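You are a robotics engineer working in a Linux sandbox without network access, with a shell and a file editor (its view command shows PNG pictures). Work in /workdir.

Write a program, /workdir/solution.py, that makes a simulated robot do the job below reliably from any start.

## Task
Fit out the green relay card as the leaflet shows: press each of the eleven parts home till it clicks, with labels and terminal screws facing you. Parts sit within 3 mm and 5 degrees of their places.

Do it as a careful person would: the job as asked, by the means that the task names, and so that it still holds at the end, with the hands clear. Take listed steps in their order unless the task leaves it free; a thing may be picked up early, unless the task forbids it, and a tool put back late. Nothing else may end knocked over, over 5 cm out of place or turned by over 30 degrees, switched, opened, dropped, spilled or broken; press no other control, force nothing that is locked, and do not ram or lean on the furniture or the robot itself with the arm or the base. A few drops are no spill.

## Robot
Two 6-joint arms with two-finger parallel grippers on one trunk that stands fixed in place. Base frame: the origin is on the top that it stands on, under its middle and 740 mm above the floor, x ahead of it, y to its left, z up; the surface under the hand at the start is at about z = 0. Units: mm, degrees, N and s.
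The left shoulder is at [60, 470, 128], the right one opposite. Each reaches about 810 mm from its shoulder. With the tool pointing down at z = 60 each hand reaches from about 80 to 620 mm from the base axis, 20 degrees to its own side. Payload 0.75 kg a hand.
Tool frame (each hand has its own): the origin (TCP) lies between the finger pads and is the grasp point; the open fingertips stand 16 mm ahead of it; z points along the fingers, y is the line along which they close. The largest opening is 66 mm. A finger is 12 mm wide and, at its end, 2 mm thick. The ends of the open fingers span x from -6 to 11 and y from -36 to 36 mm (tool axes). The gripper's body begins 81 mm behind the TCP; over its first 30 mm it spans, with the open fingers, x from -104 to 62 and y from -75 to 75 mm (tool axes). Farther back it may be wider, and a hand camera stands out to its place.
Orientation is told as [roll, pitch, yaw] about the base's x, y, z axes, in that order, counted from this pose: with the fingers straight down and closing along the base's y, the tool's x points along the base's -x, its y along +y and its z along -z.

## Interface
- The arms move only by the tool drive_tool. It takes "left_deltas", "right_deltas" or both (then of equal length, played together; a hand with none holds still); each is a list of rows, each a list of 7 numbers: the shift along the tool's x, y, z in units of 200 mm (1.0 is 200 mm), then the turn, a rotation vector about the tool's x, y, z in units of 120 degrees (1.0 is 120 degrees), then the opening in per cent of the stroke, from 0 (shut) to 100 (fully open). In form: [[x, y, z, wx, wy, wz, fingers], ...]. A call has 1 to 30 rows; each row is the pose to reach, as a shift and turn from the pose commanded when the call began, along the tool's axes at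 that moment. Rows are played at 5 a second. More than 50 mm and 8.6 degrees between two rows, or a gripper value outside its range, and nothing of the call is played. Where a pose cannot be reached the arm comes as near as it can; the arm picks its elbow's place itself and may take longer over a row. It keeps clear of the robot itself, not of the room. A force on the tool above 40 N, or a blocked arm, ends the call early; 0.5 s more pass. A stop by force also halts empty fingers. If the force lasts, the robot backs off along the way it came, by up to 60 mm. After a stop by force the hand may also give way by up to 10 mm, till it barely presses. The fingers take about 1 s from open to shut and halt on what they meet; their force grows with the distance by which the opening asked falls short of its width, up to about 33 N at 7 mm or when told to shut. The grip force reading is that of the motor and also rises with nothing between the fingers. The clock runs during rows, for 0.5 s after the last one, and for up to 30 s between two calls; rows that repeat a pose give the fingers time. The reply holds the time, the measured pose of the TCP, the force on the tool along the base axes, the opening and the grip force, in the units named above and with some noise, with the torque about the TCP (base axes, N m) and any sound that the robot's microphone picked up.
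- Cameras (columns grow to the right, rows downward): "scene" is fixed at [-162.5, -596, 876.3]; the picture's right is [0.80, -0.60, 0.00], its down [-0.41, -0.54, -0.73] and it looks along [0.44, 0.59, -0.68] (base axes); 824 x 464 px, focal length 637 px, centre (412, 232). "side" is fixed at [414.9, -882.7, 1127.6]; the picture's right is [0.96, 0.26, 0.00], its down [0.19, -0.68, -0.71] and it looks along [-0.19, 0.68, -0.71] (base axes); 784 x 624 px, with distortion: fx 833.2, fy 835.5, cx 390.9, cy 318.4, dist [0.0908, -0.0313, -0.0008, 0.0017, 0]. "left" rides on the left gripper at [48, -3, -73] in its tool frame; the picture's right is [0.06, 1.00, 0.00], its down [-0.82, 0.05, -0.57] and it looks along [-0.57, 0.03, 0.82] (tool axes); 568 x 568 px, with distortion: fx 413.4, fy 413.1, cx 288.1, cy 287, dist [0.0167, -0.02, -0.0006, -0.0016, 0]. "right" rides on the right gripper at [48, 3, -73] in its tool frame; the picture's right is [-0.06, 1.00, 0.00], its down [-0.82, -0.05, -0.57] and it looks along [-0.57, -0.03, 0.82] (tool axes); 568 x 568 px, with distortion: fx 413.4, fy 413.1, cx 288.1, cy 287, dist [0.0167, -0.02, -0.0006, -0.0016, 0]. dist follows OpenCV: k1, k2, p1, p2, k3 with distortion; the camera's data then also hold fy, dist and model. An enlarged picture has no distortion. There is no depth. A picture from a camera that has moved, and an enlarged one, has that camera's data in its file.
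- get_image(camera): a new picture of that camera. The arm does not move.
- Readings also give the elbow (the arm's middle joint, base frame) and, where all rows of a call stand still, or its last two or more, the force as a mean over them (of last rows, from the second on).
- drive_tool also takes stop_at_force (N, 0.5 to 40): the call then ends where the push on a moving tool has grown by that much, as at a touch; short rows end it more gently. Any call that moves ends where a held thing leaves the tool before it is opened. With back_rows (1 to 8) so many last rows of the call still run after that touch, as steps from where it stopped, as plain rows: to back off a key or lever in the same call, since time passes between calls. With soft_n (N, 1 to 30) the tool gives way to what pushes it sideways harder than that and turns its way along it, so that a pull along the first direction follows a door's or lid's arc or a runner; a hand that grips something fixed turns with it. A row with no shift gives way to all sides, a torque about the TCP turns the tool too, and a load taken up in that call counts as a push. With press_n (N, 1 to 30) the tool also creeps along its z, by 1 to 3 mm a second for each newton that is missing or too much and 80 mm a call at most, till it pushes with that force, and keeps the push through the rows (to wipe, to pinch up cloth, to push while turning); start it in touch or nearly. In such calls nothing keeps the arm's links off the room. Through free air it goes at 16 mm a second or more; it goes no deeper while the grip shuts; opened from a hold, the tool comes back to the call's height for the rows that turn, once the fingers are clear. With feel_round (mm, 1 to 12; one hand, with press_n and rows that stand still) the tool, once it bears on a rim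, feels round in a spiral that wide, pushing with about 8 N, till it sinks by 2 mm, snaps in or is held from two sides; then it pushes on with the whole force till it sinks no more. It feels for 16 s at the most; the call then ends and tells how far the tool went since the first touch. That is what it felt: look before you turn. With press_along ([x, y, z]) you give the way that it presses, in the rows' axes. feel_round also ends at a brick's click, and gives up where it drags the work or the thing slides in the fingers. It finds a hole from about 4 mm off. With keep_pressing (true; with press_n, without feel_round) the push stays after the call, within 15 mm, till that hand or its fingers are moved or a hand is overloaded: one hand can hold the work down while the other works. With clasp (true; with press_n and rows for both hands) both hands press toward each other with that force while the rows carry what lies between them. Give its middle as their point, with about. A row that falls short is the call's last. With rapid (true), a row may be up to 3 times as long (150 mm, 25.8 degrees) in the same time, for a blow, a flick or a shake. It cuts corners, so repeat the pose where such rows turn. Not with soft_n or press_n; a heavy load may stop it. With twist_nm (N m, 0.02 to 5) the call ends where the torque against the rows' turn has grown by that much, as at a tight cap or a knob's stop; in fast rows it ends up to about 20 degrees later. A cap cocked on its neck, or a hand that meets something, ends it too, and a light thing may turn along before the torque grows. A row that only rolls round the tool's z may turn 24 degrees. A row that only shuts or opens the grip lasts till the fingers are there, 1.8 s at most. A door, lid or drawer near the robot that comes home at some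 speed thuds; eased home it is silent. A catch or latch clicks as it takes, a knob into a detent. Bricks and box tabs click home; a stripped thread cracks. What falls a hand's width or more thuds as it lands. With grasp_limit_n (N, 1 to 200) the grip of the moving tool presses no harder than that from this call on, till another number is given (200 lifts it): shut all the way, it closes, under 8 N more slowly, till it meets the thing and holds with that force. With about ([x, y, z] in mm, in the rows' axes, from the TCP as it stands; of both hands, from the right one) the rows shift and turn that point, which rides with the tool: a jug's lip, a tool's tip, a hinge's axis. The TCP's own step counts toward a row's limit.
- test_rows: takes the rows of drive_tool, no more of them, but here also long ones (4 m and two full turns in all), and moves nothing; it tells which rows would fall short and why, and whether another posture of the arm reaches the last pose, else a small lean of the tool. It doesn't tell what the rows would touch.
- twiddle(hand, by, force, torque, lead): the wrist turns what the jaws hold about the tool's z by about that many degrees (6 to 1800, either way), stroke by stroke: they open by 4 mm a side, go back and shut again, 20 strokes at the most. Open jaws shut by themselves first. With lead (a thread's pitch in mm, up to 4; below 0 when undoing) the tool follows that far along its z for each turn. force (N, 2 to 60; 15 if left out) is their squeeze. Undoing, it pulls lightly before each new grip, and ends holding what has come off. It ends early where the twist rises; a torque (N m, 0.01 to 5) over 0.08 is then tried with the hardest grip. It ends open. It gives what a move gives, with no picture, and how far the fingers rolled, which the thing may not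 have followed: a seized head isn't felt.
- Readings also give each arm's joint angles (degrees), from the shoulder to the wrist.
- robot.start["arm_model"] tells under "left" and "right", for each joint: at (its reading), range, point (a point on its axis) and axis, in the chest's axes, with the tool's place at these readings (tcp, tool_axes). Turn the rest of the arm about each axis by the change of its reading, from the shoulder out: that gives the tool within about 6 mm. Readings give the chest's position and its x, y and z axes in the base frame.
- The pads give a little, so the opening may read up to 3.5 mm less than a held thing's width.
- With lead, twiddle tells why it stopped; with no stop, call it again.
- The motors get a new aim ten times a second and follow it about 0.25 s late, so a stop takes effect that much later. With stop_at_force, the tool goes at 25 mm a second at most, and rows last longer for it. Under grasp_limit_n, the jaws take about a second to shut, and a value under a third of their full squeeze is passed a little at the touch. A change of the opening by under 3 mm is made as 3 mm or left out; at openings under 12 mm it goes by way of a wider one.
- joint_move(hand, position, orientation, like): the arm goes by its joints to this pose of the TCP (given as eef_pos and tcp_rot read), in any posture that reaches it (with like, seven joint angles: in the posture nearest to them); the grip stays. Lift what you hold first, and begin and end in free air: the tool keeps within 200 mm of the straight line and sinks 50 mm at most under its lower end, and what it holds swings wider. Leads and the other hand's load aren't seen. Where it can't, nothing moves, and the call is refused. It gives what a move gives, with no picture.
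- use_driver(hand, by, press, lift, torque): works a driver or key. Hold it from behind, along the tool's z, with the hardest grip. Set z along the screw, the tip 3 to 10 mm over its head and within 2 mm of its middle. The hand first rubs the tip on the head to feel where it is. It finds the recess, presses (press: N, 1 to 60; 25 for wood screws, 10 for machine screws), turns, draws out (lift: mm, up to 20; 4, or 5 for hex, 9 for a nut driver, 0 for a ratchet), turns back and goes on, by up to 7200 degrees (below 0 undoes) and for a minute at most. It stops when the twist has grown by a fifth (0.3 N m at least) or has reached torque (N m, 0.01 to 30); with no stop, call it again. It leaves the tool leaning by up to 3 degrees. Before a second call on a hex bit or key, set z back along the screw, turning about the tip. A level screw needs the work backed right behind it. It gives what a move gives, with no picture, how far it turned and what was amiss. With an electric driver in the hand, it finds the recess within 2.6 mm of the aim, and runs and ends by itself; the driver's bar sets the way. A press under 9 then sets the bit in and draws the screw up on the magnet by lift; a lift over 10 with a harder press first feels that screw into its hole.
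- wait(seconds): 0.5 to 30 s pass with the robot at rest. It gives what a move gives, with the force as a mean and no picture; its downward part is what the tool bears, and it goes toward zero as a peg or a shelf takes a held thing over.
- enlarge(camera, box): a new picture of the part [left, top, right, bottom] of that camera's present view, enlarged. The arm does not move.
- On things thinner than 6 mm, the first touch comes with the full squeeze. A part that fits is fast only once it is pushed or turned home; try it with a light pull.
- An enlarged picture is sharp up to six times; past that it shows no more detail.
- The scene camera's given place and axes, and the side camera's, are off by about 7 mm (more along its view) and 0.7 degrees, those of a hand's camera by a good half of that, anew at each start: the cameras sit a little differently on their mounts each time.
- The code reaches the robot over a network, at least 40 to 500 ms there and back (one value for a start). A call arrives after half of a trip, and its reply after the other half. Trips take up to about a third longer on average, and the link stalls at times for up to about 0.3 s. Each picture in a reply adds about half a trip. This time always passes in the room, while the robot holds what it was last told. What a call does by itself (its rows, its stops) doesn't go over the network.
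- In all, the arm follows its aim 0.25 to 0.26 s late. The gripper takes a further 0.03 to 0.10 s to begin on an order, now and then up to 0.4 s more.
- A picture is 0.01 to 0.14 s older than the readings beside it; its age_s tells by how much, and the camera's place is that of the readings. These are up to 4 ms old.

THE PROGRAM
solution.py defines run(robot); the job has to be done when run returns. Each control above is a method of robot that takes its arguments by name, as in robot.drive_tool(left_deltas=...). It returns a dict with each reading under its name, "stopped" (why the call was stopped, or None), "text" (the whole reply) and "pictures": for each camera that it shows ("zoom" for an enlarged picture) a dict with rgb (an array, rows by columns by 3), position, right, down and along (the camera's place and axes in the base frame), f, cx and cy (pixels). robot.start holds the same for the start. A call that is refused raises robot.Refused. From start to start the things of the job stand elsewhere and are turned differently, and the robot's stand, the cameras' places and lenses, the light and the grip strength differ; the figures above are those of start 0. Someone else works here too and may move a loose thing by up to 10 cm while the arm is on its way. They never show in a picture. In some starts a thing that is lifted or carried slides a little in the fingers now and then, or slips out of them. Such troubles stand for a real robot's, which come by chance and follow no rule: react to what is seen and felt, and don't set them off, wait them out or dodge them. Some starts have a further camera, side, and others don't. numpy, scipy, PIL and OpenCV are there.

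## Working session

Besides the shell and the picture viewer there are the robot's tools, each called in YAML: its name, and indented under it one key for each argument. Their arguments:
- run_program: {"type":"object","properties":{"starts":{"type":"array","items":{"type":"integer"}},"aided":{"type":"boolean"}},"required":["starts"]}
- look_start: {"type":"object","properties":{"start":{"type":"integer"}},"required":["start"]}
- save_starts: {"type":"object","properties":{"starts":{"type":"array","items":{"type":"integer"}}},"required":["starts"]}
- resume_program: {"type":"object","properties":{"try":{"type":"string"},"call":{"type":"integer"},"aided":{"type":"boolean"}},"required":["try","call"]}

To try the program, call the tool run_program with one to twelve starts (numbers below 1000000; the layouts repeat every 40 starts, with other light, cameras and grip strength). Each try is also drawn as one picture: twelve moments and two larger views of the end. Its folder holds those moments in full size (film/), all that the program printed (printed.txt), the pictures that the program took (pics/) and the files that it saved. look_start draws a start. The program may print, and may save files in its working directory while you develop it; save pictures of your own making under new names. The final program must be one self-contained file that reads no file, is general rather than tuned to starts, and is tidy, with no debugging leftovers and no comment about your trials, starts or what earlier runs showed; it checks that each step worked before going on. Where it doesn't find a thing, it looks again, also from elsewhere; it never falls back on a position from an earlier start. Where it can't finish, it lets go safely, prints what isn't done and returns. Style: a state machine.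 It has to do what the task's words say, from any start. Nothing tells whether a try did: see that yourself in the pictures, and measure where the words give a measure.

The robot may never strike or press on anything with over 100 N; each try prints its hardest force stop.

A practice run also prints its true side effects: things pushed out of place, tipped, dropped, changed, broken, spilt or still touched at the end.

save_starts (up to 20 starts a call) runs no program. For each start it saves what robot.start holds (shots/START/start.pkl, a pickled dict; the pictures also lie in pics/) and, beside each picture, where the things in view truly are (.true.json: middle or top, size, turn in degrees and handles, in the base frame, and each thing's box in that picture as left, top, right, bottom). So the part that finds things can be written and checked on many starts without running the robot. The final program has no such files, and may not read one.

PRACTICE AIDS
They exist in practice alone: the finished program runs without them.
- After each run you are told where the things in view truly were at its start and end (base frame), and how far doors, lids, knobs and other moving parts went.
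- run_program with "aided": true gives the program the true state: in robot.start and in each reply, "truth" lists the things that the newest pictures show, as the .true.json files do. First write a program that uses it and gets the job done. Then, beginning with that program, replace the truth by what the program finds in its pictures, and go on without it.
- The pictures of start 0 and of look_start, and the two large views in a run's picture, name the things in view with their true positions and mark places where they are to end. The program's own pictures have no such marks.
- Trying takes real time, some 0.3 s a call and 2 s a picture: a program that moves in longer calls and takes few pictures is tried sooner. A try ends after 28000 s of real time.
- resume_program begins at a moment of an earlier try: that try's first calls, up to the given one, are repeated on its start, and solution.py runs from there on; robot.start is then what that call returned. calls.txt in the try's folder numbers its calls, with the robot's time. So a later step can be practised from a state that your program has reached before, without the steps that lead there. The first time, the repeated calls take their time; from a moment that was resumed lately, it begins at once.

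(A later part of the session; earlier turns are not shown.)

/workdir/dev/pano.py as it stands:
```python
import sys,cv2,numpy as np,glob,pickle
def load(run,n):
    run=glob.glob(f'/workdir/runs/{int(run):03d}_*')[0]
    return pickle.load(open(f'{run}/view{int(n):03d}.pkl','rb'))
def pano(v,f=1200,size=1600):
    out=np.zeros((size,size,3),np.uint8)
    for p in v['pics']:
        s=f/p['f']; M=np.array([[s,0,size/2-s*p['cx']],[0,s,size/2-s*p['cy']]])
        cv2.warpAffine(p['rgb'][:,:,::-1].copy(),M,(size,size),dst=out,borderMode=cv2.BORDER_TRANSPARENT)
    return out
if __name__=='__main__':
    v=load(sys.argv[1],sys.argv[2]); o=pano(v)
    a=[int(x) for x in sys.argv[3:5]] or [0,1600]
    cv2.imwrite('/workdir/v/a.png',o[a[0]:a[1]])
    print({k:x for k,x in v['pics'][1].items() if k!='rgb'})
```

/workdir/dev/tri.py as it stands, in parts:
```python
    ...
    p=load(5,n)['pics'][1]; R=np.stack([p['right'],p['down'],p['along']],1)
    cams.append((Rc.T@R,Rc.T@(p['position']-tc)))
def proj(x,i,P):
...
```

```bash
mkdir -p /workdir/src; cd /workdir/src; cat > s00_head.py <<'EOF'
"""Fits out the relay card: finds each part, carries it to its socket and presses it home.

Lengths are in mm, forces in N and angles in radians unless a name says otherwise.
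A pose is a 4 x 4 matrix.  The card's frame has x to the robot's right, y away from it
and z up; a seated part has the same axes, with its origin under its middle.
"""
import itertools
from dataclasses import dataclass, field
from enum import Enum, auto

import cv2
import numpy as np
from scipy.optimize import least_squares
from scipy.spatial.transform import Rotation

cv2.setNumThreads(1)

DEG = np.pi / 180
EX, EY, EZ = np.eye(3)


# ---------------------------------------------------------------- geometry

def rot(vector):
    return cv2.Rodrigues(np.asarray(vector, float))[0]


def rotvec(matrix):
    return Rotation.from_matrix(matrix).as_rotvec()


def pose(axes=None, origin=(0, 0, 0)):
    result = np.eye(4)
    if axes is not None:
        result[:3, :3] = axes
    result[:3, 3] = origin
    return result


def shift(*vector):
    return pose(None, np.ravel(vector))


def turn(vector):
    return pose(rot(vector))


def inv(frame):
    return pose(frame[:3, :3].T, -frame[:3, :3].T @ frame[:3, 3])


def apply(frame, points):
    return np.asarray(points) @ frame[:3, :3].T + frame[:3, 3]


def nudge(frame, step):
    """The frame shifted by step[:3] and turned about its own origin by step[3:]."""
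    return pose(rot(step[3:]) @ frame[:3, :3], frame[:3, 3] + step[:3])


def difference(frame, start):
    """The step that nudges start onto frame."""
    return np.r_[frame[:3, 3] - start[:3, 3], rotvec(frame[:3, :3] @ start[:3, :3].T)]


def norm(vectors):
    return np.linalg.norm(vectors, axis=-1)


def unit(vectors):
    return vectors / np.maximum(norm(vectors), 1e-9)[..., None]


def dot(a, b):
    return np.einsum('...i,...i->...', a, b)


def apart(a, b):
    """Distance and angle between two poses."""
    step = difference(a, b)
    return norm(step[:3]), norm(step[3:])
EOF
cat > s10_shape.py <<'EOF'
from s00_head import *


# ---------------------------------------------------------------- shapes

PALETTE = {
    'board': (40, 115, 62), 'frame': (160, 165, 185), 'socket': (120, 126, 134),
    'black': (30, 31, 38), 'white': (200, 205, 220), 'steel': (115, 122, 138),
    'blue': (25, 60, 150), 'yellow': (190, 165, 35), 'orange': (200, 100, 30),
    'green': (48, 150, 70), 'grey': (125, 130, 145), 'red': (190, 32, 38),
    'beige': (205, 170, 100), 'copper': (125, 62, 32), 'lamp': (95, 165, 65),
    'inner': (40, 72, 48), 'glass': (80, 90, 100),
}
COLOUR = {name: index for index, name in enumerate(PALETTE)}
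UNKNOWN = len(PALETTE)


class Solid:
    """A convex body, made of polygons (rings) that are stacked on each other."""

    def __init__(self, rings, colour, rounding=0.0, drawn=True):
        self.rings, self.colour, self.rounding, self.drawn = np.array(rings, float), colour, rounding, drawn

    def moved(self, frame):
        return Solid(apply(frame, self.rings), self.colour, self.rounding, self.drawn)

    def faces(self):
        """Outward normals of the sides (level, corner), the bottom and the top."""
        rings, ahead = self.rings, np.roll(self.rings, -1, 1)
        middle = rings.mean((0, 1))
        sides = unit(np.cross(ahead[1:] - rings[:-1], rings[1:] - ahead[:-1]))
        sides *= np.sign(dot(sides, rings[:-1] - middle))[..., None]
        caps = unit(np.cross(rings, ahead).sum(1)[[0, -1]])
        caps *= np.sign(dot(caps, rings[[0, -1], 0] - middle))[..., None]
        return sides, caps[0], caps[1]

    def planes(self):
        sides, bottom, top = self.faces()
        normals = np.vstack([sides.reshape(-1, 3), bottom, top])
        return np.c_[normals, (self.rings.reshape(-1, 3) @ normals.T).max(0)]

    def edges(self):
        """Rows of start, end and the normals of the two faces that meet there."""
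        sides, bottom, top = self.faces()
        rings, count = self.rings, self.rings.shape[1]
        layers = np.concatenate([np.tile(bottom, (1, count, 1)), sides, np.tile(top, (1, count, 1))])
        around = np.stack([rings, np.roll(rings, -1, 1), layers[:-1], layers[1:]], 2)
        if norm(rings[-1, 0] - rings[0, 0]) < 0.1:
            return np.stack([rings[-1], np.roll(rings[-1], -1, 0), sides[0], layers[-1]], 1)
        upward = np.stack([rings[:-1], rings[1:], sides, np.roll(sides, 1, 1)], 2)
        return np.vstack([around.reshape(-1, 4, 3), upward.reshape(-1, 4, 3)])


def rectangle(x, y, width, depth, z):
    return [(x + a * width / 2, y + b * depth / 2, z) for a, b in ((-1, -1), (1, -1), (1, 1), (-1, 1))]


def box(x, y, width, depth, low, high, colour, rounding=0.0, bevels=(0, 0), drawn=True):
    """An upright box, with bevels round its bottom and its top."""
    under, over = bevels
    levels = [(low, under)] * (under > 0) + [(low + under, 0), (high - over, 0)] + [(high, over)] * (over > 0)
    return Solid([rectangle(x, y, width - 2 * cut, depth - 2 * cut, z) for z, cut in levels],
                 colour, rounding, drawn)


def cylinder(x, y, radius, low, high, colour, corners=12):
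    angles = np.arange(corners) * 2 * np.pi / corners
    return Solid([np.c_[x + radius * np.cos(angles), y + radius * np.sin(angles), np.full(corners, z)]
                  for z in (low, high)], colour)


def patch(outline, z, colour):
    """A flat mark on a level face."""
    return Solid([[(p[0], p[1], level) for p in outline] for level in (z, z + 0.03)], colour)


def loop(corners, width):
    """Thin bright lines round a polygon."""
    return [(a, b, width) for a, b in zip(corners, corners[1:] + corners[:1])]


class Shape:
    """Solids and thin bright lines, for casting rays and for sampling edges."""

    def __init__(self, solids, lines=()):
        self.solids, self.lines = list(solids), list(lines)
        planes = [solid.planes() for solid in self.solids]
        most = max(len(p) for p in planes)
        self.planes = np.array([p[np.arange(most) % len(p)] for p in planes])
        corners = [solid.rings.reshape(-1, 3) for solid in self.solids]
        self.corners = np.vstack(corners)
        self.middles = np.array([c.mean(0) for c in corners])
        self.radii = np.array([norm(c - c.mean(0)).max() for c in corners])
        self.colours = np.array([COLOUR[solid.colour] for solid in self.solids] + [UNKNOWN])
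        self.opaque = self.colours[:-1] != COLOUR['glass']
        self._samples = {}

    def cast(self, eye, rays, grow=0.0, through_glass=True):
        """Distance, solid (-1 for none) and face normal where each ray first hits."""
        toward = self.middles - eye
        near = dot(toward, toward) - (rays @ toward.T) ** 2 < (self.radii + 2 * grow) ** 2
        ray, solid = np.nonzero(near & self.opaque if through_glass else near)
        normals = self.planes[solid, :, :3]
        slope = np.einsum('nfi,ni->nf', normals, rays[ray]) + 1e-12
        reach = (self.planes[:, :, 3] + grow - self.planes[:, :, :3] @ eye)[solid] / slope
        entries = np.where(slope < 0, reach, -np.inf)
        face, enter = entries.argmax(1), entries.max(1)
        hits = np.flatnonzero((enter < np.where(slope > 0, reach, np.inf).min(1)) & (enter > 0))
        hits = hits[np.argsort(-enter[hits])]
        distance, owner, normal = np.full(len(rays), np.inf), np.full(len(rays), -1), np.zeros((len(rays), 3))
        distance[ray[hits]], owner[ray[hits]], normal[ray[hits]] = enter[hits], solid[hits], normals[hits, face[hits]]
        return distance, owner, normal

    def edge_table(self):
        """All edges: their geometry, and rows of solid, rounding, line width and flatness."""
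        geometry, traits = [], []
        for index, solid in enumerate(self.solids):
            if solid.drawn:
                edges = solid.edges()
                geometry.append(edges)
                traits += [(index, solid.rounding, 0, len(edges) == solid.rings.shape[1])] * len(edges)
        for start, end, width in self.lines:
            geometry.append([[start, end, EZ, -EZ]])
            traits.append((-1, 0, width, False))
        return np.vstack(geometry), np.array(traits, float)

    def edge_samples(self, spacing):
        """Points spread along the edges: edge number, share of its length, geometry, traits."""
        spacing = 2 ** (round(2 * np.log2(spacing)) / 2)
        if spacing not in self._samples:
            geometry, traits = self.edge_table()
            lengths = norm(geometry[:, 1] - geometry[:, 0])
            counts = np.diff(np.r_[0, np.round(np.cumsum(lengths) / spacing)]).astype(int)
            edge = np.repeat(np.arange(len(counts)), counts)
            share = np.concatenate([(np.arange(n) + 0.8) / (n + 0.6) for n in counts])
            self._samples[spacing] = edge, share, geometry[edge], traits[edge]
        return self._samples[spacing]

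    def outline(self, eye, up, spacing):
        """The edge points that show from eye, with what lies on either side of them."""
        edge, share, geometry, traits = self.edge_samples(spacing)
        start, end, first, second = geometry.transpose(1, 0, 2)
        points = start + share[:, None] * (end - start)
        rays = unit(points - eye)
        is_line, is_flat = traits[:, 2] > 0, traits[:, 3] > 0
        first_shows, second_shows = (dot(first, rays) < 0) & ~is_flat, dot(second, rays) < 0
        along = unit(end - start)
        keep = np.flatnonzero((first_shows | second_shows | is_line) & (np.abs(dot(along, rays)) < 0.96))
        points, rays, along, is_line = points[keep], rays[keep], along[keep], is_line[keep]
        owner, rounding, width = traits[keep, :3].T
        crease = (first_shows & second_shows)[keep]
        corner = np.where(is_flat[:, None], first, first + second)[keep]
        outward = unit(np.cross(along, rays))
        outward *= np.where(dot(outward, corner) < 0, -1, 1)[:, None]

        count, depth = len(points), norm(points - eye)
        distance, hit, normal = self.cast(eye, unit(np.vstack([points - 0.12 * outward, points + 0.12 * outward]) - eye))
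        inside, outside = self.colours[hit[:count]], self.colours[hit[count:]]
        light = normal @ up
        free = np.minimum(distance[:count], distance[count:]) > depth - 1.0
        differs = (inside != outside) | (norm(normal[:count] - normal[count:]) > 0.7)
        shown = free & (is_line | (hit[:count] == owner) & differs)
        points = points + rounding[:, None] * (np.where(crease[:, None], unit(corner), outward) - corner)
        return Outline(points, along, outward, inside, outside, light[:count], light[count:], width,
                       crease & ~is_line, edge[keep], share[keep]).only(shown)


@dataclass
class Outline:
    """Edge points of a shape as one camera sees them."""
    points: np.ndarray
    along: np.ndarray
    outward: np.ndarray
    inside: np.ndarray
    outside: np.ndarray
    light_inside: np.ndarray
    light_outside: np.ndarray
    width: np.ndarray
    crease: np.ndarray
    edge: np.ndarray
    share: np.ndarray

    def only(self, chosen):
        return Outline(*(values[chosen] for values in vars(self).values()))
EOF
cat > s30_vision.py <<'EOF'
from s10_shape import *


# ---------------------------------------------------------------- pictures and edge fitting

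DARK_FLOOR = 14.0
LOG_PALETTE = np.log(np.array(list(PALETTE.values()) + [(90, 90, 90)], np.float32) + DARK_FLOOR)
BRIGHTNESS = LOG_PALETTE.mean(1)
HUE = LOG_PALETTE - BRIGHTNESS[:, None]


def likeness(pixels, colour, light=1.0):
    """How well log-colour pixels (0 to 1) suit a palette colour on a face lit that well."""
    bright = pixels.mean(-1)
    hue, wanted = pixels - bright[..., None], HUE[colour]
    depth = dot(wanted, wanted)
    share = np.clip(dot(hue, wanted) / (depth + 1e-6), 0.5, 1.4)
    miss = dot(hue, hue) - 2 * share * dot(hue, wanted) + share ** 2 * depth
    excess = bright - BRIGHTNESS[colour]
    lowest = np.where(colour == COLOUR['black'], -9, -1.25 + 0.6 * np.clip(light, 0, 1))
    beyond = np.maximum(np.maximum(excess - 0.45, lowest - excess), 0)
    return np.exp(-miss / (2 * (0.075 + 0.12 * np.sqrt(depth)) ** 2) - (beyond / 0.25) ** 2 / 2)


class Picture:
    """An undistorted picture in log colours, at several sizes."""

    def __init__(self, data, balance=(1, 1, 1)):
        self.f, self.centre = data['f'], np.array([data['cx'], data['cy']]) - 0.5
        rgb = data['rgb']
        if 'dist' in data:
            lens = np.array([[self.f, 0, self.centre[0]], [0, data['fy'], self.centre[1]], [0, 0, 1]])
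            square = lens.copy()
            square[1, 1] = self.f
            maps = cv2.initUndistortRectifyMap(lens, np.array(data['dist']), None, square, rgb.shape[1::-1], cv2.CV_32F)
            rgb = cv2.remap(rgb, *maps, cv2.INTER_CUBIC, borderMode=cv2.BORDER_REPLICATE)
        self.rgb, self.size = rgb, np.array(rgb.shape[1::-1])
        self.balance = np.array(balance, np.float32)
        self._blurred = {}

    def blurred(self, step):
        """The picture smoothed for sampling every step pixels."""
        level = max(0, round(2 * np.log2(step)))
        if level not in self._blurred:
            self._blurred[level] = cv2.GaussianBlur(self.rgb * self.balance, (0, 0), 0.3 + 0.4 * 2 ** (level / 2))
        return self._blurred[level]

    def pixels(self, points):
        return self.centre + self.f * points[..., :2] / np.maximum(points[..., 2:], 1e-3)

    def holds(self, points, margin=4):
        at = self.pixels(points)
        return ((at > margin) & (at < self.size - 1 - margin)).all(-1)

    def sample(self, at, step):
        flat = at.reshape(-1, at.shape[-2], 2).astype(np.float32)
        values = cv2.remap(self.blurred(step), flat, None, cv2.INTER_LINEAR, borderMode=cv2.BORDER_REPLICATE)
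        return values.reshape(*at.shape[:-1], 3)


@dataclass
class View:
    """Pictures from one camera pose, with the things (shape, pose, margin) that hide others."""
    camera: np.ndarray
    pictures: list
    blockers: list = field(default_factory=list)

    def unhidden(self, points):
        """Which base-frame points have no blocker in front of them."""
        free = np.ones(len(points), bool)
        for shape, frame, margin in self.blockers:
            back = inv(frame)
            eye = apply(back, self.camera[:3, 3])
            sight = apply(back, points) - eye
            free &= shape.cast(eye, unit(sight), margin, False)[0] > norm(sight)
        return free

    def outline(self, shape, frame, spacing):
        outline = shape.outline(apply(inv(frame), self.camera[:3, 3]), frame[2, :3], spacing)
        seen = apply(inv(self.camera) @ frame, outline.points)
        outline = outline.only(np.any([picture.holds(seen) for picture in self.pictures], 0))
        return outline.only(self.unhidden(apply(frame, outline.points)))


def edge_scores(profiles, outline, half_widths):
    """For colour profiles across edge points: the edge strength and its merit at each step."""
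    logs = np.log(profiles + DARK_FLOOR)
    change = (profiles[:, 3:-1] - profiles[:, 1:-3]) / (0.5 * (profiles[:, 4:] + profiles[:, :-4]) + DARK_FLOOR)
    strength, lighter = np.sqrt(dot(change, change) / 3), change.mean(-1)
    sharpness = norm(profiles[:, 3:-1] - profiles[:, 1:-3])
    inside, outside = outline.inside[:, None], outline.outside[:, None]
    glossy = (COLOUR['board'], COLOUR['steel'], UNKNOWN)
    suits_in = likeness(logs[:, :-4], inside, outline.light_inside[:, None])
    suits_in = np.where(np.isin(inside, glossy), 0.5 + 0.5 * suits_in, suits_in)
    suits_out = np.where(np.isin(outside, glossy),
                         1 - 0.5 * likeness(logs[:, 4:], inside, 0.0),
                         likeness(logs[:, 4:], outside, outline.light_outside[:, None]))
    merit = strength / (strength + 0.08) * (0.1 + 0.9 * suits_in) * (0.2 + 0.8 * suits_out)
    shade = np.where(outline.inside == outline.outside, outline.light_outside - outline.light_inside, 0)
    merit *= np.where(lighter * np.where(np.abs(shade) > 0.6, shade, 0)[:, None] < 0, 0.4, 1)

    lines = np.flatnonzero(outline.width > 0)
    if len(lines):
        steps = np.arange(strength.shape[1], dtype=np.float32)
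        rows = np.repeat(np.arange(len(lines), dtype=np.float32)[:, None], len(steps), 1)
        half = np.maximum(half_widths[lines, None], 1.1).astype(np.float32)
        slope = np.dstack([lighter[lines], (profiles[lines, 3:-1] - profiles[lines, 1:-3]).mean(-1)]).astype(np.float32)
        rise = np.maximum(cv2.remap(slope, steps - half, rows, cv2.INTER_LINEAR), 0)
        fall = np.maximum(-cv2.remap(slope, steps + half, rows, cv2.INTER_LINEAR), 0)
        sharpness[lines] = (np.sqrt(rise[..., 1]) + np.sqrt(fall[..., 1])) ** 2
        flanks = rise[..., 0] / (rise[..., 0] + 0.06) + fall[..., 0] / (fall[..., 0] + 0.06)
        merit[lines] = 0.55 * flanks * (0.5 + 0.5 * likeness(logs[lines, 2:-2], COLOUR['white'], 0.0))
    return sharpness, merit


def find_edges(view, frame, outline, reach):
    """Seeks each edge point within reach mm.

    Gives the planes (normals, through the camera) that the edges were seen in, their merit
    and how many mm one search step was.
    """
    to_camera = inv(view.camera) @ frame
    points = apply(to_camera, outline.points)
    planes, merits, grains = np.zeros_like(points), np.zeros(len(points)), np.ones(len(points))
    left = np.ones(len(points), bool)
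    for picture in sorted(view.pictures, key=lambda p: -p.f):
        chosen = np.flatnonzero(left & picture.holds(points))
        if not len(chosen):
            continue
        left[chosen] = False
        part, seen = outline.only(chosen), points[chosen]
        at, scale = picture.pixels(seen), picture.f / seen[:, 2]
        along = unit(picture.pixels(seen + 0.1 * part.along @ to_camera[:3, :3].T) - at)
        across = along[:, ::-1] * (1, -1)
        across *= np.sign(dot(across, picture.pixels(seen + 0.1 * part.outward @ to_camera[:3, :3].T) - at))[:, None]
        span = reach * np.median(scale)
        step = max(1.0, span / 9)
        half_widths = part.width * scale / step / 2
        count = int(max(2.0, span / step) + half_widths.max()) + 2
        offsets = np.arange(-count - 2, count + 3) * step
        grid = (at[:, None, None] + (np.array([-1.5, 0, 1.5]) * step)[:, None, None] * along[:, None, None]
                + offsets[:, None] * across[:, None, None])
        sharpness, merit = edge_scores(picture.sample(grid, step).mean(1), part, half_widths)
        peaks = (sharpness[:, 1:-1] >= sharpness[:, :-2]) & (sharpness[:, 1:-1] > sharpness[:, 2:])
        nearness = np.exp(-0.5 * (offsets[3:-3] / max(span, 2.0)) ** 2)
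        best, rows = (merit[:, 1:-1] * peaks * nearness).argmax(1) + 1, np.arange(len(chosen))
        before, top, after = (sharpness[rows, best + k] for k in (-1, 0, 1))
        fine = np.clip(0.5 * (after - before) / np.maximum(2 * top - before - after, 1e-6), -0.5, 0.5)
        found = at + (offsets[best + 2] + fine * step)[:, None] * across
        planes[chosen] = unit(np.c_[across, -dot(across, found - picture.centre) / picture.f])
        merits[chosen], grains[chosen] = merit[rows, best] * peaks[rows, best - 1], step / scale
    return planes @ view.camera[:3, :3].T, merits, grains


@dataclass
class Fit:
    """A shape's pose as found in a view."""
    frame: np.ndarray
    quality: float = 0.0
    support: float = 0.0
    information: np.ndarray = None


def belief(shifts, turns, axes=None):
    """The weight matrix for a pose that is known within these spreads along these axes."""
    axes = np.kron(np.eye(2), np.eye(3) if axes is None else axes)
    return axes @ np.diag(np.r_[np.broadcast_to(shifts, 3), np.broadcast_to(turns, 3)] ** -2.0) @ axes.T


def fit_shape(views, shape, frame, reaches, spacing, prior, expected=None):
    """Moves a shape's pose till its edges lie on those of the pictures."""
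    expected = frame if expected is None else expected
    result = Fit(frame, information=prior)
    for reach in reaches:
        found = []
        for view in views:
            outline = view.outline(shape, frame, max(spacing, 0.7 * reach))
            planes, merits, grains = find_edges(view, frame, outline, reach)
            found.append((outline.points, planes, planes @ view.camera[:3, 3], merits, grains, outline.crease))
        points, planes, levels, merits, grains, crease = (np.concatenate(column) for column in zip(*found))
        if len(points) < 8:
            return Fit(frame, information=prior)
        noise = np.hypot(0.6 * grains, 0.08) * np.where(crease, 2, 1)
        trust = np.clip((merits - 0.08) / 0.4, 0, 1) ** 2 / noise ** 2 * min(1, max(spacing, 0.7 * reach) / 6)
        for shrink in (1.0, 0.7, 0.5, 0.35, 0.35):
            arms = points @ frame[:3, :3].T
            errors = dot(planes, arms + frame[:3, 3]) - levels
            weights = trust / (1 + (errors / np.maximum(shrink * reach, 0.7 * grains)) ** 2) ** 2
            slopes = np.c_[planes, np.cross(arms, planes)]
            information = (slopes.T * weights) @ slopes + prior
            pull = slopes.T @ (weights * errors) + prior @ difference(frame, expected)
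            frame = nudge(frame, -np.linalg.solve(information, pull))
        errors = dot(planes, apply(frame, points)) - levels
        agree = np.clip(merits / 0.45, 0, 1) * np.exp(-0.5 * (errors / np.hypot(0.6 * grains, 0.25)) ** 2)
        worth = np.where(crease, 0.4, 1)
        result = Fit(frame, agree @ worth / worth.sum(), agree @ worth * max(spacing, 0.7 * reach), information)
    return result
EOF
cd /workdir/dev; cat > ba.py <<'EOF'
import sys; sys.path.insert(0,'/workdir/src')
from s30_vision import *
from pano import load,pano
np.set_printoptions(precision=2,suppress=True,linewidth=170)
def cam_of(p):
    R=np.stack([p['right'],p['down'],p['along']],1); u,_,vt=np.linalg.svd(R)
    return pose(u@vt,p['position'])
def mkview(v,skip_full=False):
    pics=v['pics'][1:] if skip_full and len(v['pics'])>1 else v['pics']
    return View(cam_of(v['pics'][0]),[Picture(p) for p in pics])
def draw(view,items,k=-1,sc=1,spacing=1.,reach=None):
    pic=view.pictures[k]; im=cv2.resize(pic.rgb[:,:,::-1].copy(),None,fx=sc,fy=sc,interpolation=cv2.INTER_CUBIC)
    for shape,frame in items:
        o=view.outline(shape,frame,spacing)
        if not len(o.points): continue
        uv=(pic.pixels(apply(inv(view.camera)@frame,o.points))+.5)*sc-.5
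        ok=np.ones(len(uv),bool)
        if reach:
            pl,m,g=find_edges(view,frame,o,reach); e=dot(pl,apply(frame,o.points)-view.camera[:3,3]); ok=(m>.2)&(np.abs(e)<np.hypot(.3,.7*g))
        for q,good in zip(uv,ok):
            cv2.circle(im,(int(q[0]*16),int(q[1]*16)),14,(0,255,255) if good else (255,0,255),-1,cv2.LINE_AA,4)
    return im
def sheet(ims,cols,path='/workdir/v/a.png',sc=1):
    H=max(i.shape[0] for i in ims);W=max(i.shape[1] for i in ims)
    ims=[cv2.copyMakeBorder(i,0,H-i.shape[0],0,W-i.shape[1],0) for i in ims]
    while len(ims)%cols: ims.append(ims[0]*0)
    o=np.vstack([np.hstack(ims[i:i+cols]) for i in range(0,len(ims),cols)])
    cv2.imwrite(path,cv2.resize(o,None,fx=sc,fy=sc,interpolation=cv2.INTER_AREA))
def bundle(build,par,free,views,frames,reaches,spacing,sd=1.5,prior=None):
    par=dict(par); par0=dict(par); free=list(free); n=len(free)
    for reach in reaches:
        sh=build(par); G=sh.edge_table()[0]
        dG=np.array([(build({**par,k:par[k]+.01}).edge_table()[0]-G)[:,:2]/.01 for k in free])
        rows=[]
        for i,(v,fr) in enumerate(zip(views,frames)):
            fr=frames[i]=fit_shape([v],sh,fr,[reach],spacing,belief(20,.2) if prior is None else prior).frame
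            o=v.outline(sh,fr,spacing); pl,m,g=find_edges(v,fr,o,reach)
            arms=o.points@fr[:3,:3].T; e=dot(pl,arms+fr[:3,3]-v.camera[:3,3])
            dP=dG[:,o.edge,0]*(1-o.share)[None,:,None]+dG[:,o.edge,1]*o.share[None,:,None]
            J=np.zeros((len(e),n+6*len(views)),np.float32); J[:,:n]=np.einsum('kni,ni->nk',dP,pl@fr[:3,:3]); J[:,n+6*i:n+6*i+6]=np.c_[pl,np.cross(arms,pl)]
            rows.append((J,e,np.clip((m-.08)/.4,0,1)**2/(np.hypot(.6*g,.08)*np.where(o.crease,2,1))**2,g))
        J,e,w0,g=(np.concatenate(c) for c in zip(*rows)); x=np.zeros(J.shape[1])
        Pr=np.r_[np.full(n,sd**-2.),np.tile([1e-3]*3+[10]*3,len(views))]; x0=np.r_[[par[k]-par0[k] for k in free],np.zeros(6*len(views))]
        for s in (1,.7,.5,.35,.35):
            r=e+J@x; w=w0/(1+(r/np.maximum(s*reach,.7*g))**2)**2
            H=(J.T*w)@J+np.diag(Pr); x=-np.linalg.solve(H,J.T@(w*e)+Pr*x0)
        for k,d in zip(free,x): par[k]+=d
        for i in range(len(views)): frames[i]=nudge(frames[i],x[n+6*i:n+6*i+6])
        r=e+J@x
    print('n',len(e),'rms',np.sqrt((w*r*r).sum()/w.sum()),'inl',np.mean((np.abs(r)<.25)&(w0>1)))
    sdv=np.sqrt(np.diag(np.linalg.inv(H)))*3
    print(', '.join(f'{k}={par[k]:.2f}'+(f'(±{s:.1f})' if s>.1 else '') for k,s in zip(free,sdv)))
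    return par
EOF
cat > ba_card.py <<'EOF'
from ba import *
import pickle
from types import SimpleNamespace as NS
par=dict(pd=170,pt=1.6,fw=250,fd=180,fz=0.,sx=58,sy=54.5,sw=40,sd=32,sz=23.2,sz0=15.5,lw=44.2,ld=36.2,ly=54.5,lx=58,lz=14.05,
 hx=-62,hy=-3,hw=46,hd=26,hz=26.5,hb=2.,ox=-85,gx=-20,yx=64,ty=-61.5,ow=20.2,gw=25.2,yw=35.6,td=13,tz=25.3,tz2=31.,tb=2.,
 w1x=54.4,w1y=-13.6,w1w=45.6,w2x=54.4,w2y=7.6,w2w=30.4,wd=10.2,wz=22.3,cx=-5,cy=-14.6,cw=22,cd=7,cz=17,
 rx=-29.5,rp=9,ry=-37.4,rw=2,rd=3.4,rz=15,c1x=-12.4,c2x=1.7,c1y=11.7,c3x=98,c3y=-31,cr=4,cz2=23.5,
 h0=-12.5,h1=-5.5,h2=1.5,h3=13,hh=9,hs=2.8,hq=.8,tabx=137,tabw=24,tabd=24,tabz=4)
def build(p):
    p=NS(**p); Z=14
    s=[box(0,0,240,p.pd,Z-p.pt,Z,'board'),box(0,0,p.fw,p.fd,p.fz,Z-p.pt,'frame',2.),box(p.hx,p.hy,p.hw,p.hd,Z,p.hz,'black',bevels=(0,p.hb)),
       box(p.w1x,p.w1y,p.w1w,p.wd,Z,p.wz,'white'),box(p.w2x,p.w2y,p.w2w,p.wd,Z,p.wz,'white'),box(p.cx,p.cy,p.cw,p.cd,Z,p.cz,'black',.3)]
    lines=[]
    for k in (-1,1): s.append(box(k*p.tabx,0,p.tabw,p.tabd,p.fz,p.tabz,'frame',1.))
    for k in (-1.5,-.5,.5,1.5):
        s.append(box(k*p.sx,p.sy,p.sw,p.sd,p.sz0,p.sz,'socket'))
        lines+=loop(rectangle(k*p.lx,p.ly,p.lw,p.ld,p.lz),.7)
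    for x,w,c in((p.ox,p.ow,'orange'),(p.gx,p.gw,'green'),(p.yx,p.yw,'grey')):
        s+=[box(x,p.ty,w,p.td,Z,p.tz,c),box(x,p.ty+p.td/2-p.tb/2,w,p.tb,p.tz,p.tz2,c)]
    s+=[box(p.rx+p.rp*i,p.ry,p.rw,p.rd,Z,p.rz,'beige') for i in range(14)]
    s+=[cylinder(x,y,p.cr,Z,p.cz2,'blue') for x,y in((p.c1x,p.c1y),(p.c2x,p.c1y),(p.c3x,p.c3y))]
    return Shape(s,lines)
def finger_mask(view):
    s=[]
    for poly in ([(-200,665),(410,525),(432,645),(60,1600),(-200,1600)],[(1900,800),(1228,572),(1193,687),(1550,1600),(1900,1600)]):
        d=np.c_[(np.array(poly)-800)/1200,np.ones(5)]; s.append(Solid([d*20,d*20+[0,0,.2]],'black'))
    view.blockers.append((Shape(s),view.camera,.1))
if __name__=='__main__':
    views=[mkview(load(5,n),True) for n in range(1,10)]
    for v in views: finger_mask(v)
    sh=build(par); frames=[]
    import time
    for v in views:
        t=time.time(); best=None
        for dx,dy in itertools.product((-15,0,15),(-15,0,15)):
            f=fit_shape([v],sh,pose(rot([0,0,-np.pi/2+.05]),(255+dx,70+dy,0)),[16,12,8,4,2],2,belief(20,.1))
            if best is None or f.quality>best.quality: best=f
        f=best;frames.append(f.frame); print(f.quality,f.frame[:3,3],rotvec(f.frame[:3,:3]@rot([0,0,np.pi/2]))/DEG,time.time()-t)
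    par=bundle(build,par,[k for k in par if k[:2] not in('h0','h1','h2','h3','hh','hs','hq')],views,frames,[2,1.5,1,.7,.5,.5],1.4)
    pickle.dump((par,frames),open('card.pkl','wb'))
    sh=build(par); sheet([draw(views[i],[(sh,frames[i])],k,spacing=1.4,reach=.5) for i,k in((6,1),(6,4),(0,4),(5,1),(5,4),(4,4))],3)
EOF
python3 ba_card.py
```

```text
0.7167384846425513 [262.96  75.65  -5.95] [ 2.57 -2.81  4.73] 1.4099533557891846
0.6607679684828733 [269.12  68.35  -1.58] [ 0.69 -4.08  3.84] 1.6108782291412354
0.6785903916362992 [266.95  62.68  -2.24] [-0.37 -5.04  3.28] 1.4936308860778809
0.6963494183364702 [270.22  63.82  -0.1 ] [-0.64 -5.18  2.78] 1.35042405128479
0.6627846030004265 [268.24  60.43  -4.93] [ 0.79 -3.11  3.81] 1.5252809524536133
0.6077243461308047 [257.24  63.77   5.9 ] [-2.36 -2.18  3.09] 1.4555778503417969
0.48601144842954025 [263.1   68.58   4.12] [-0.52 -0.92  3.02] 1.921119213104248
0.4628344708472086 [250.8   60.01   7.5 ] [-3.39 -1.05  1.6 ] 1.8064994812011719
0.4770491011730538 [265.53  71.85 -12.39] [ 3.21 -1.04  3.57] 1.904972791671753Traceback (most recent call last):
  File "/workdir/dev/ba_card.py", line 39, in <module>
    par=bundle(build,par,[k for k in par if k[:2] not in('h0','h1','h2','h3','hh','hs','hq')],views,frames,[2,1.5,1,.7,.5,.5],1.4)
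  File "/workdir/dev/ba.py", line 32, in bundle
    sh=build(par); G=sh.edge_table()[0]
  File "/workdir/dev/ba_card.py", line 11, in build
    s=[box(0,0,240,p.pd,Z-p.pt,Z,'board'),box(0,0,p.fw,p.fd,p.fz,Z-p.pt,'frame',2.),box(p.hx,p.hy,p.hw,p.hd,Z,p.hz,'black',bevels=(0,p.hb)),
                                                                                    ~~~^^^^^^^^^^^^^^^^^^^^^^^^^^^^^^^^^^^^^^^^^^^^^^^^^^^^
  File "/workdir/src/s10_shape.py", line 61, in box
    levels = [(low, under)] * (under > 0) + [(low + under, 0), (high - over, 0)] + [(high, over)] * (over > 0)
                                                                                   ~~~~~~~~~~~~~~~^~~~~~~~~~~~
TypeError: can't multiply sequence by non-int of type 'numpy.bool'
```

View /workdir/v/a.png

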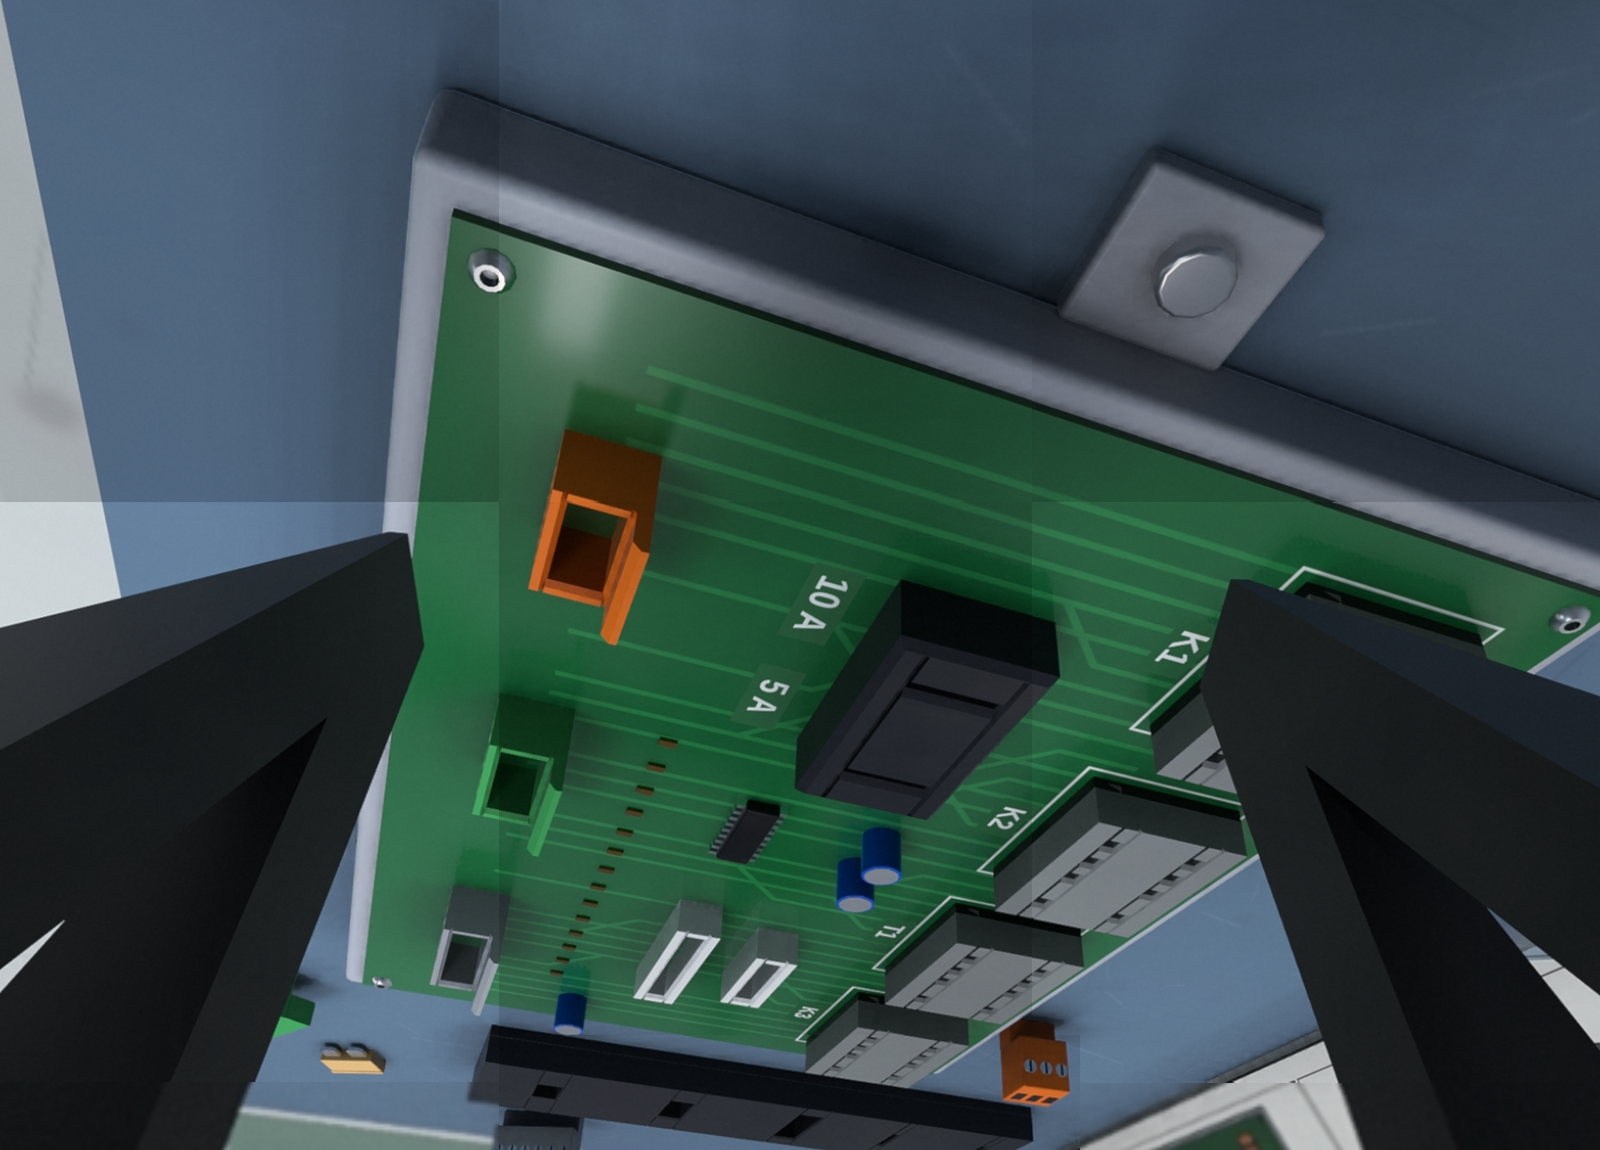

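```bash
cd /workdir/dev; rm ../v/a.png; sed -i 's/\* (under > 0)/* bool(under)/; s/\* (over > 0)/* bool(over)/' ../src/s10_shape.py; python3 ba_card.py | tail -2
```

```text
n 21139 rms 0.041897357889341805 inl 0.8613463266947349
pd=169.96, pt=1.55, fw=249.78, fd=179.75, fz=-2.15, sx=57.98, sy=54.96, sw=40.09, sd=32.05, sz=24.06, sz0=16.52, lw=44.38, ld=36.49, ly=54.90, lx=57.98, lz=14.08, hx=-61.99, hy=-2.99, hw=46.04, hd=26.05, hz=26.01, hb=1.41, ox=-84.98, gx=-19.99, yx=64.98, ty=-61.48, ow=19.95, gw=25.00, yw=35.21(±0.2), td=13.09, tz=25.05, tz2=30.99, tb=2.34, w1x=54.96, w1y=-13.50, w1w=44.06(±0.2), w2x=54.97, w2y=7.49, w2w=30.07(±0.1), wd=10.16, wz=22.08, cx=-4.47, cy=-14.50, cw=20.63(±0.2), cd=6.83, cz=16.72, rx=-29.12, rp=9.00, ry=-37.45, rw=1.53, rd=3.24, rz=14.89, c1x=-12.00, c2x=2.05, c1y=12.02, c3x=97.77(±0.3), c3y=-30.73(±0.4), cr=4.12, cz2=23.06(±0.1), tabx=135.96, tabw=21.85(±0.1), tabd=23.83, tabz=2.08
```

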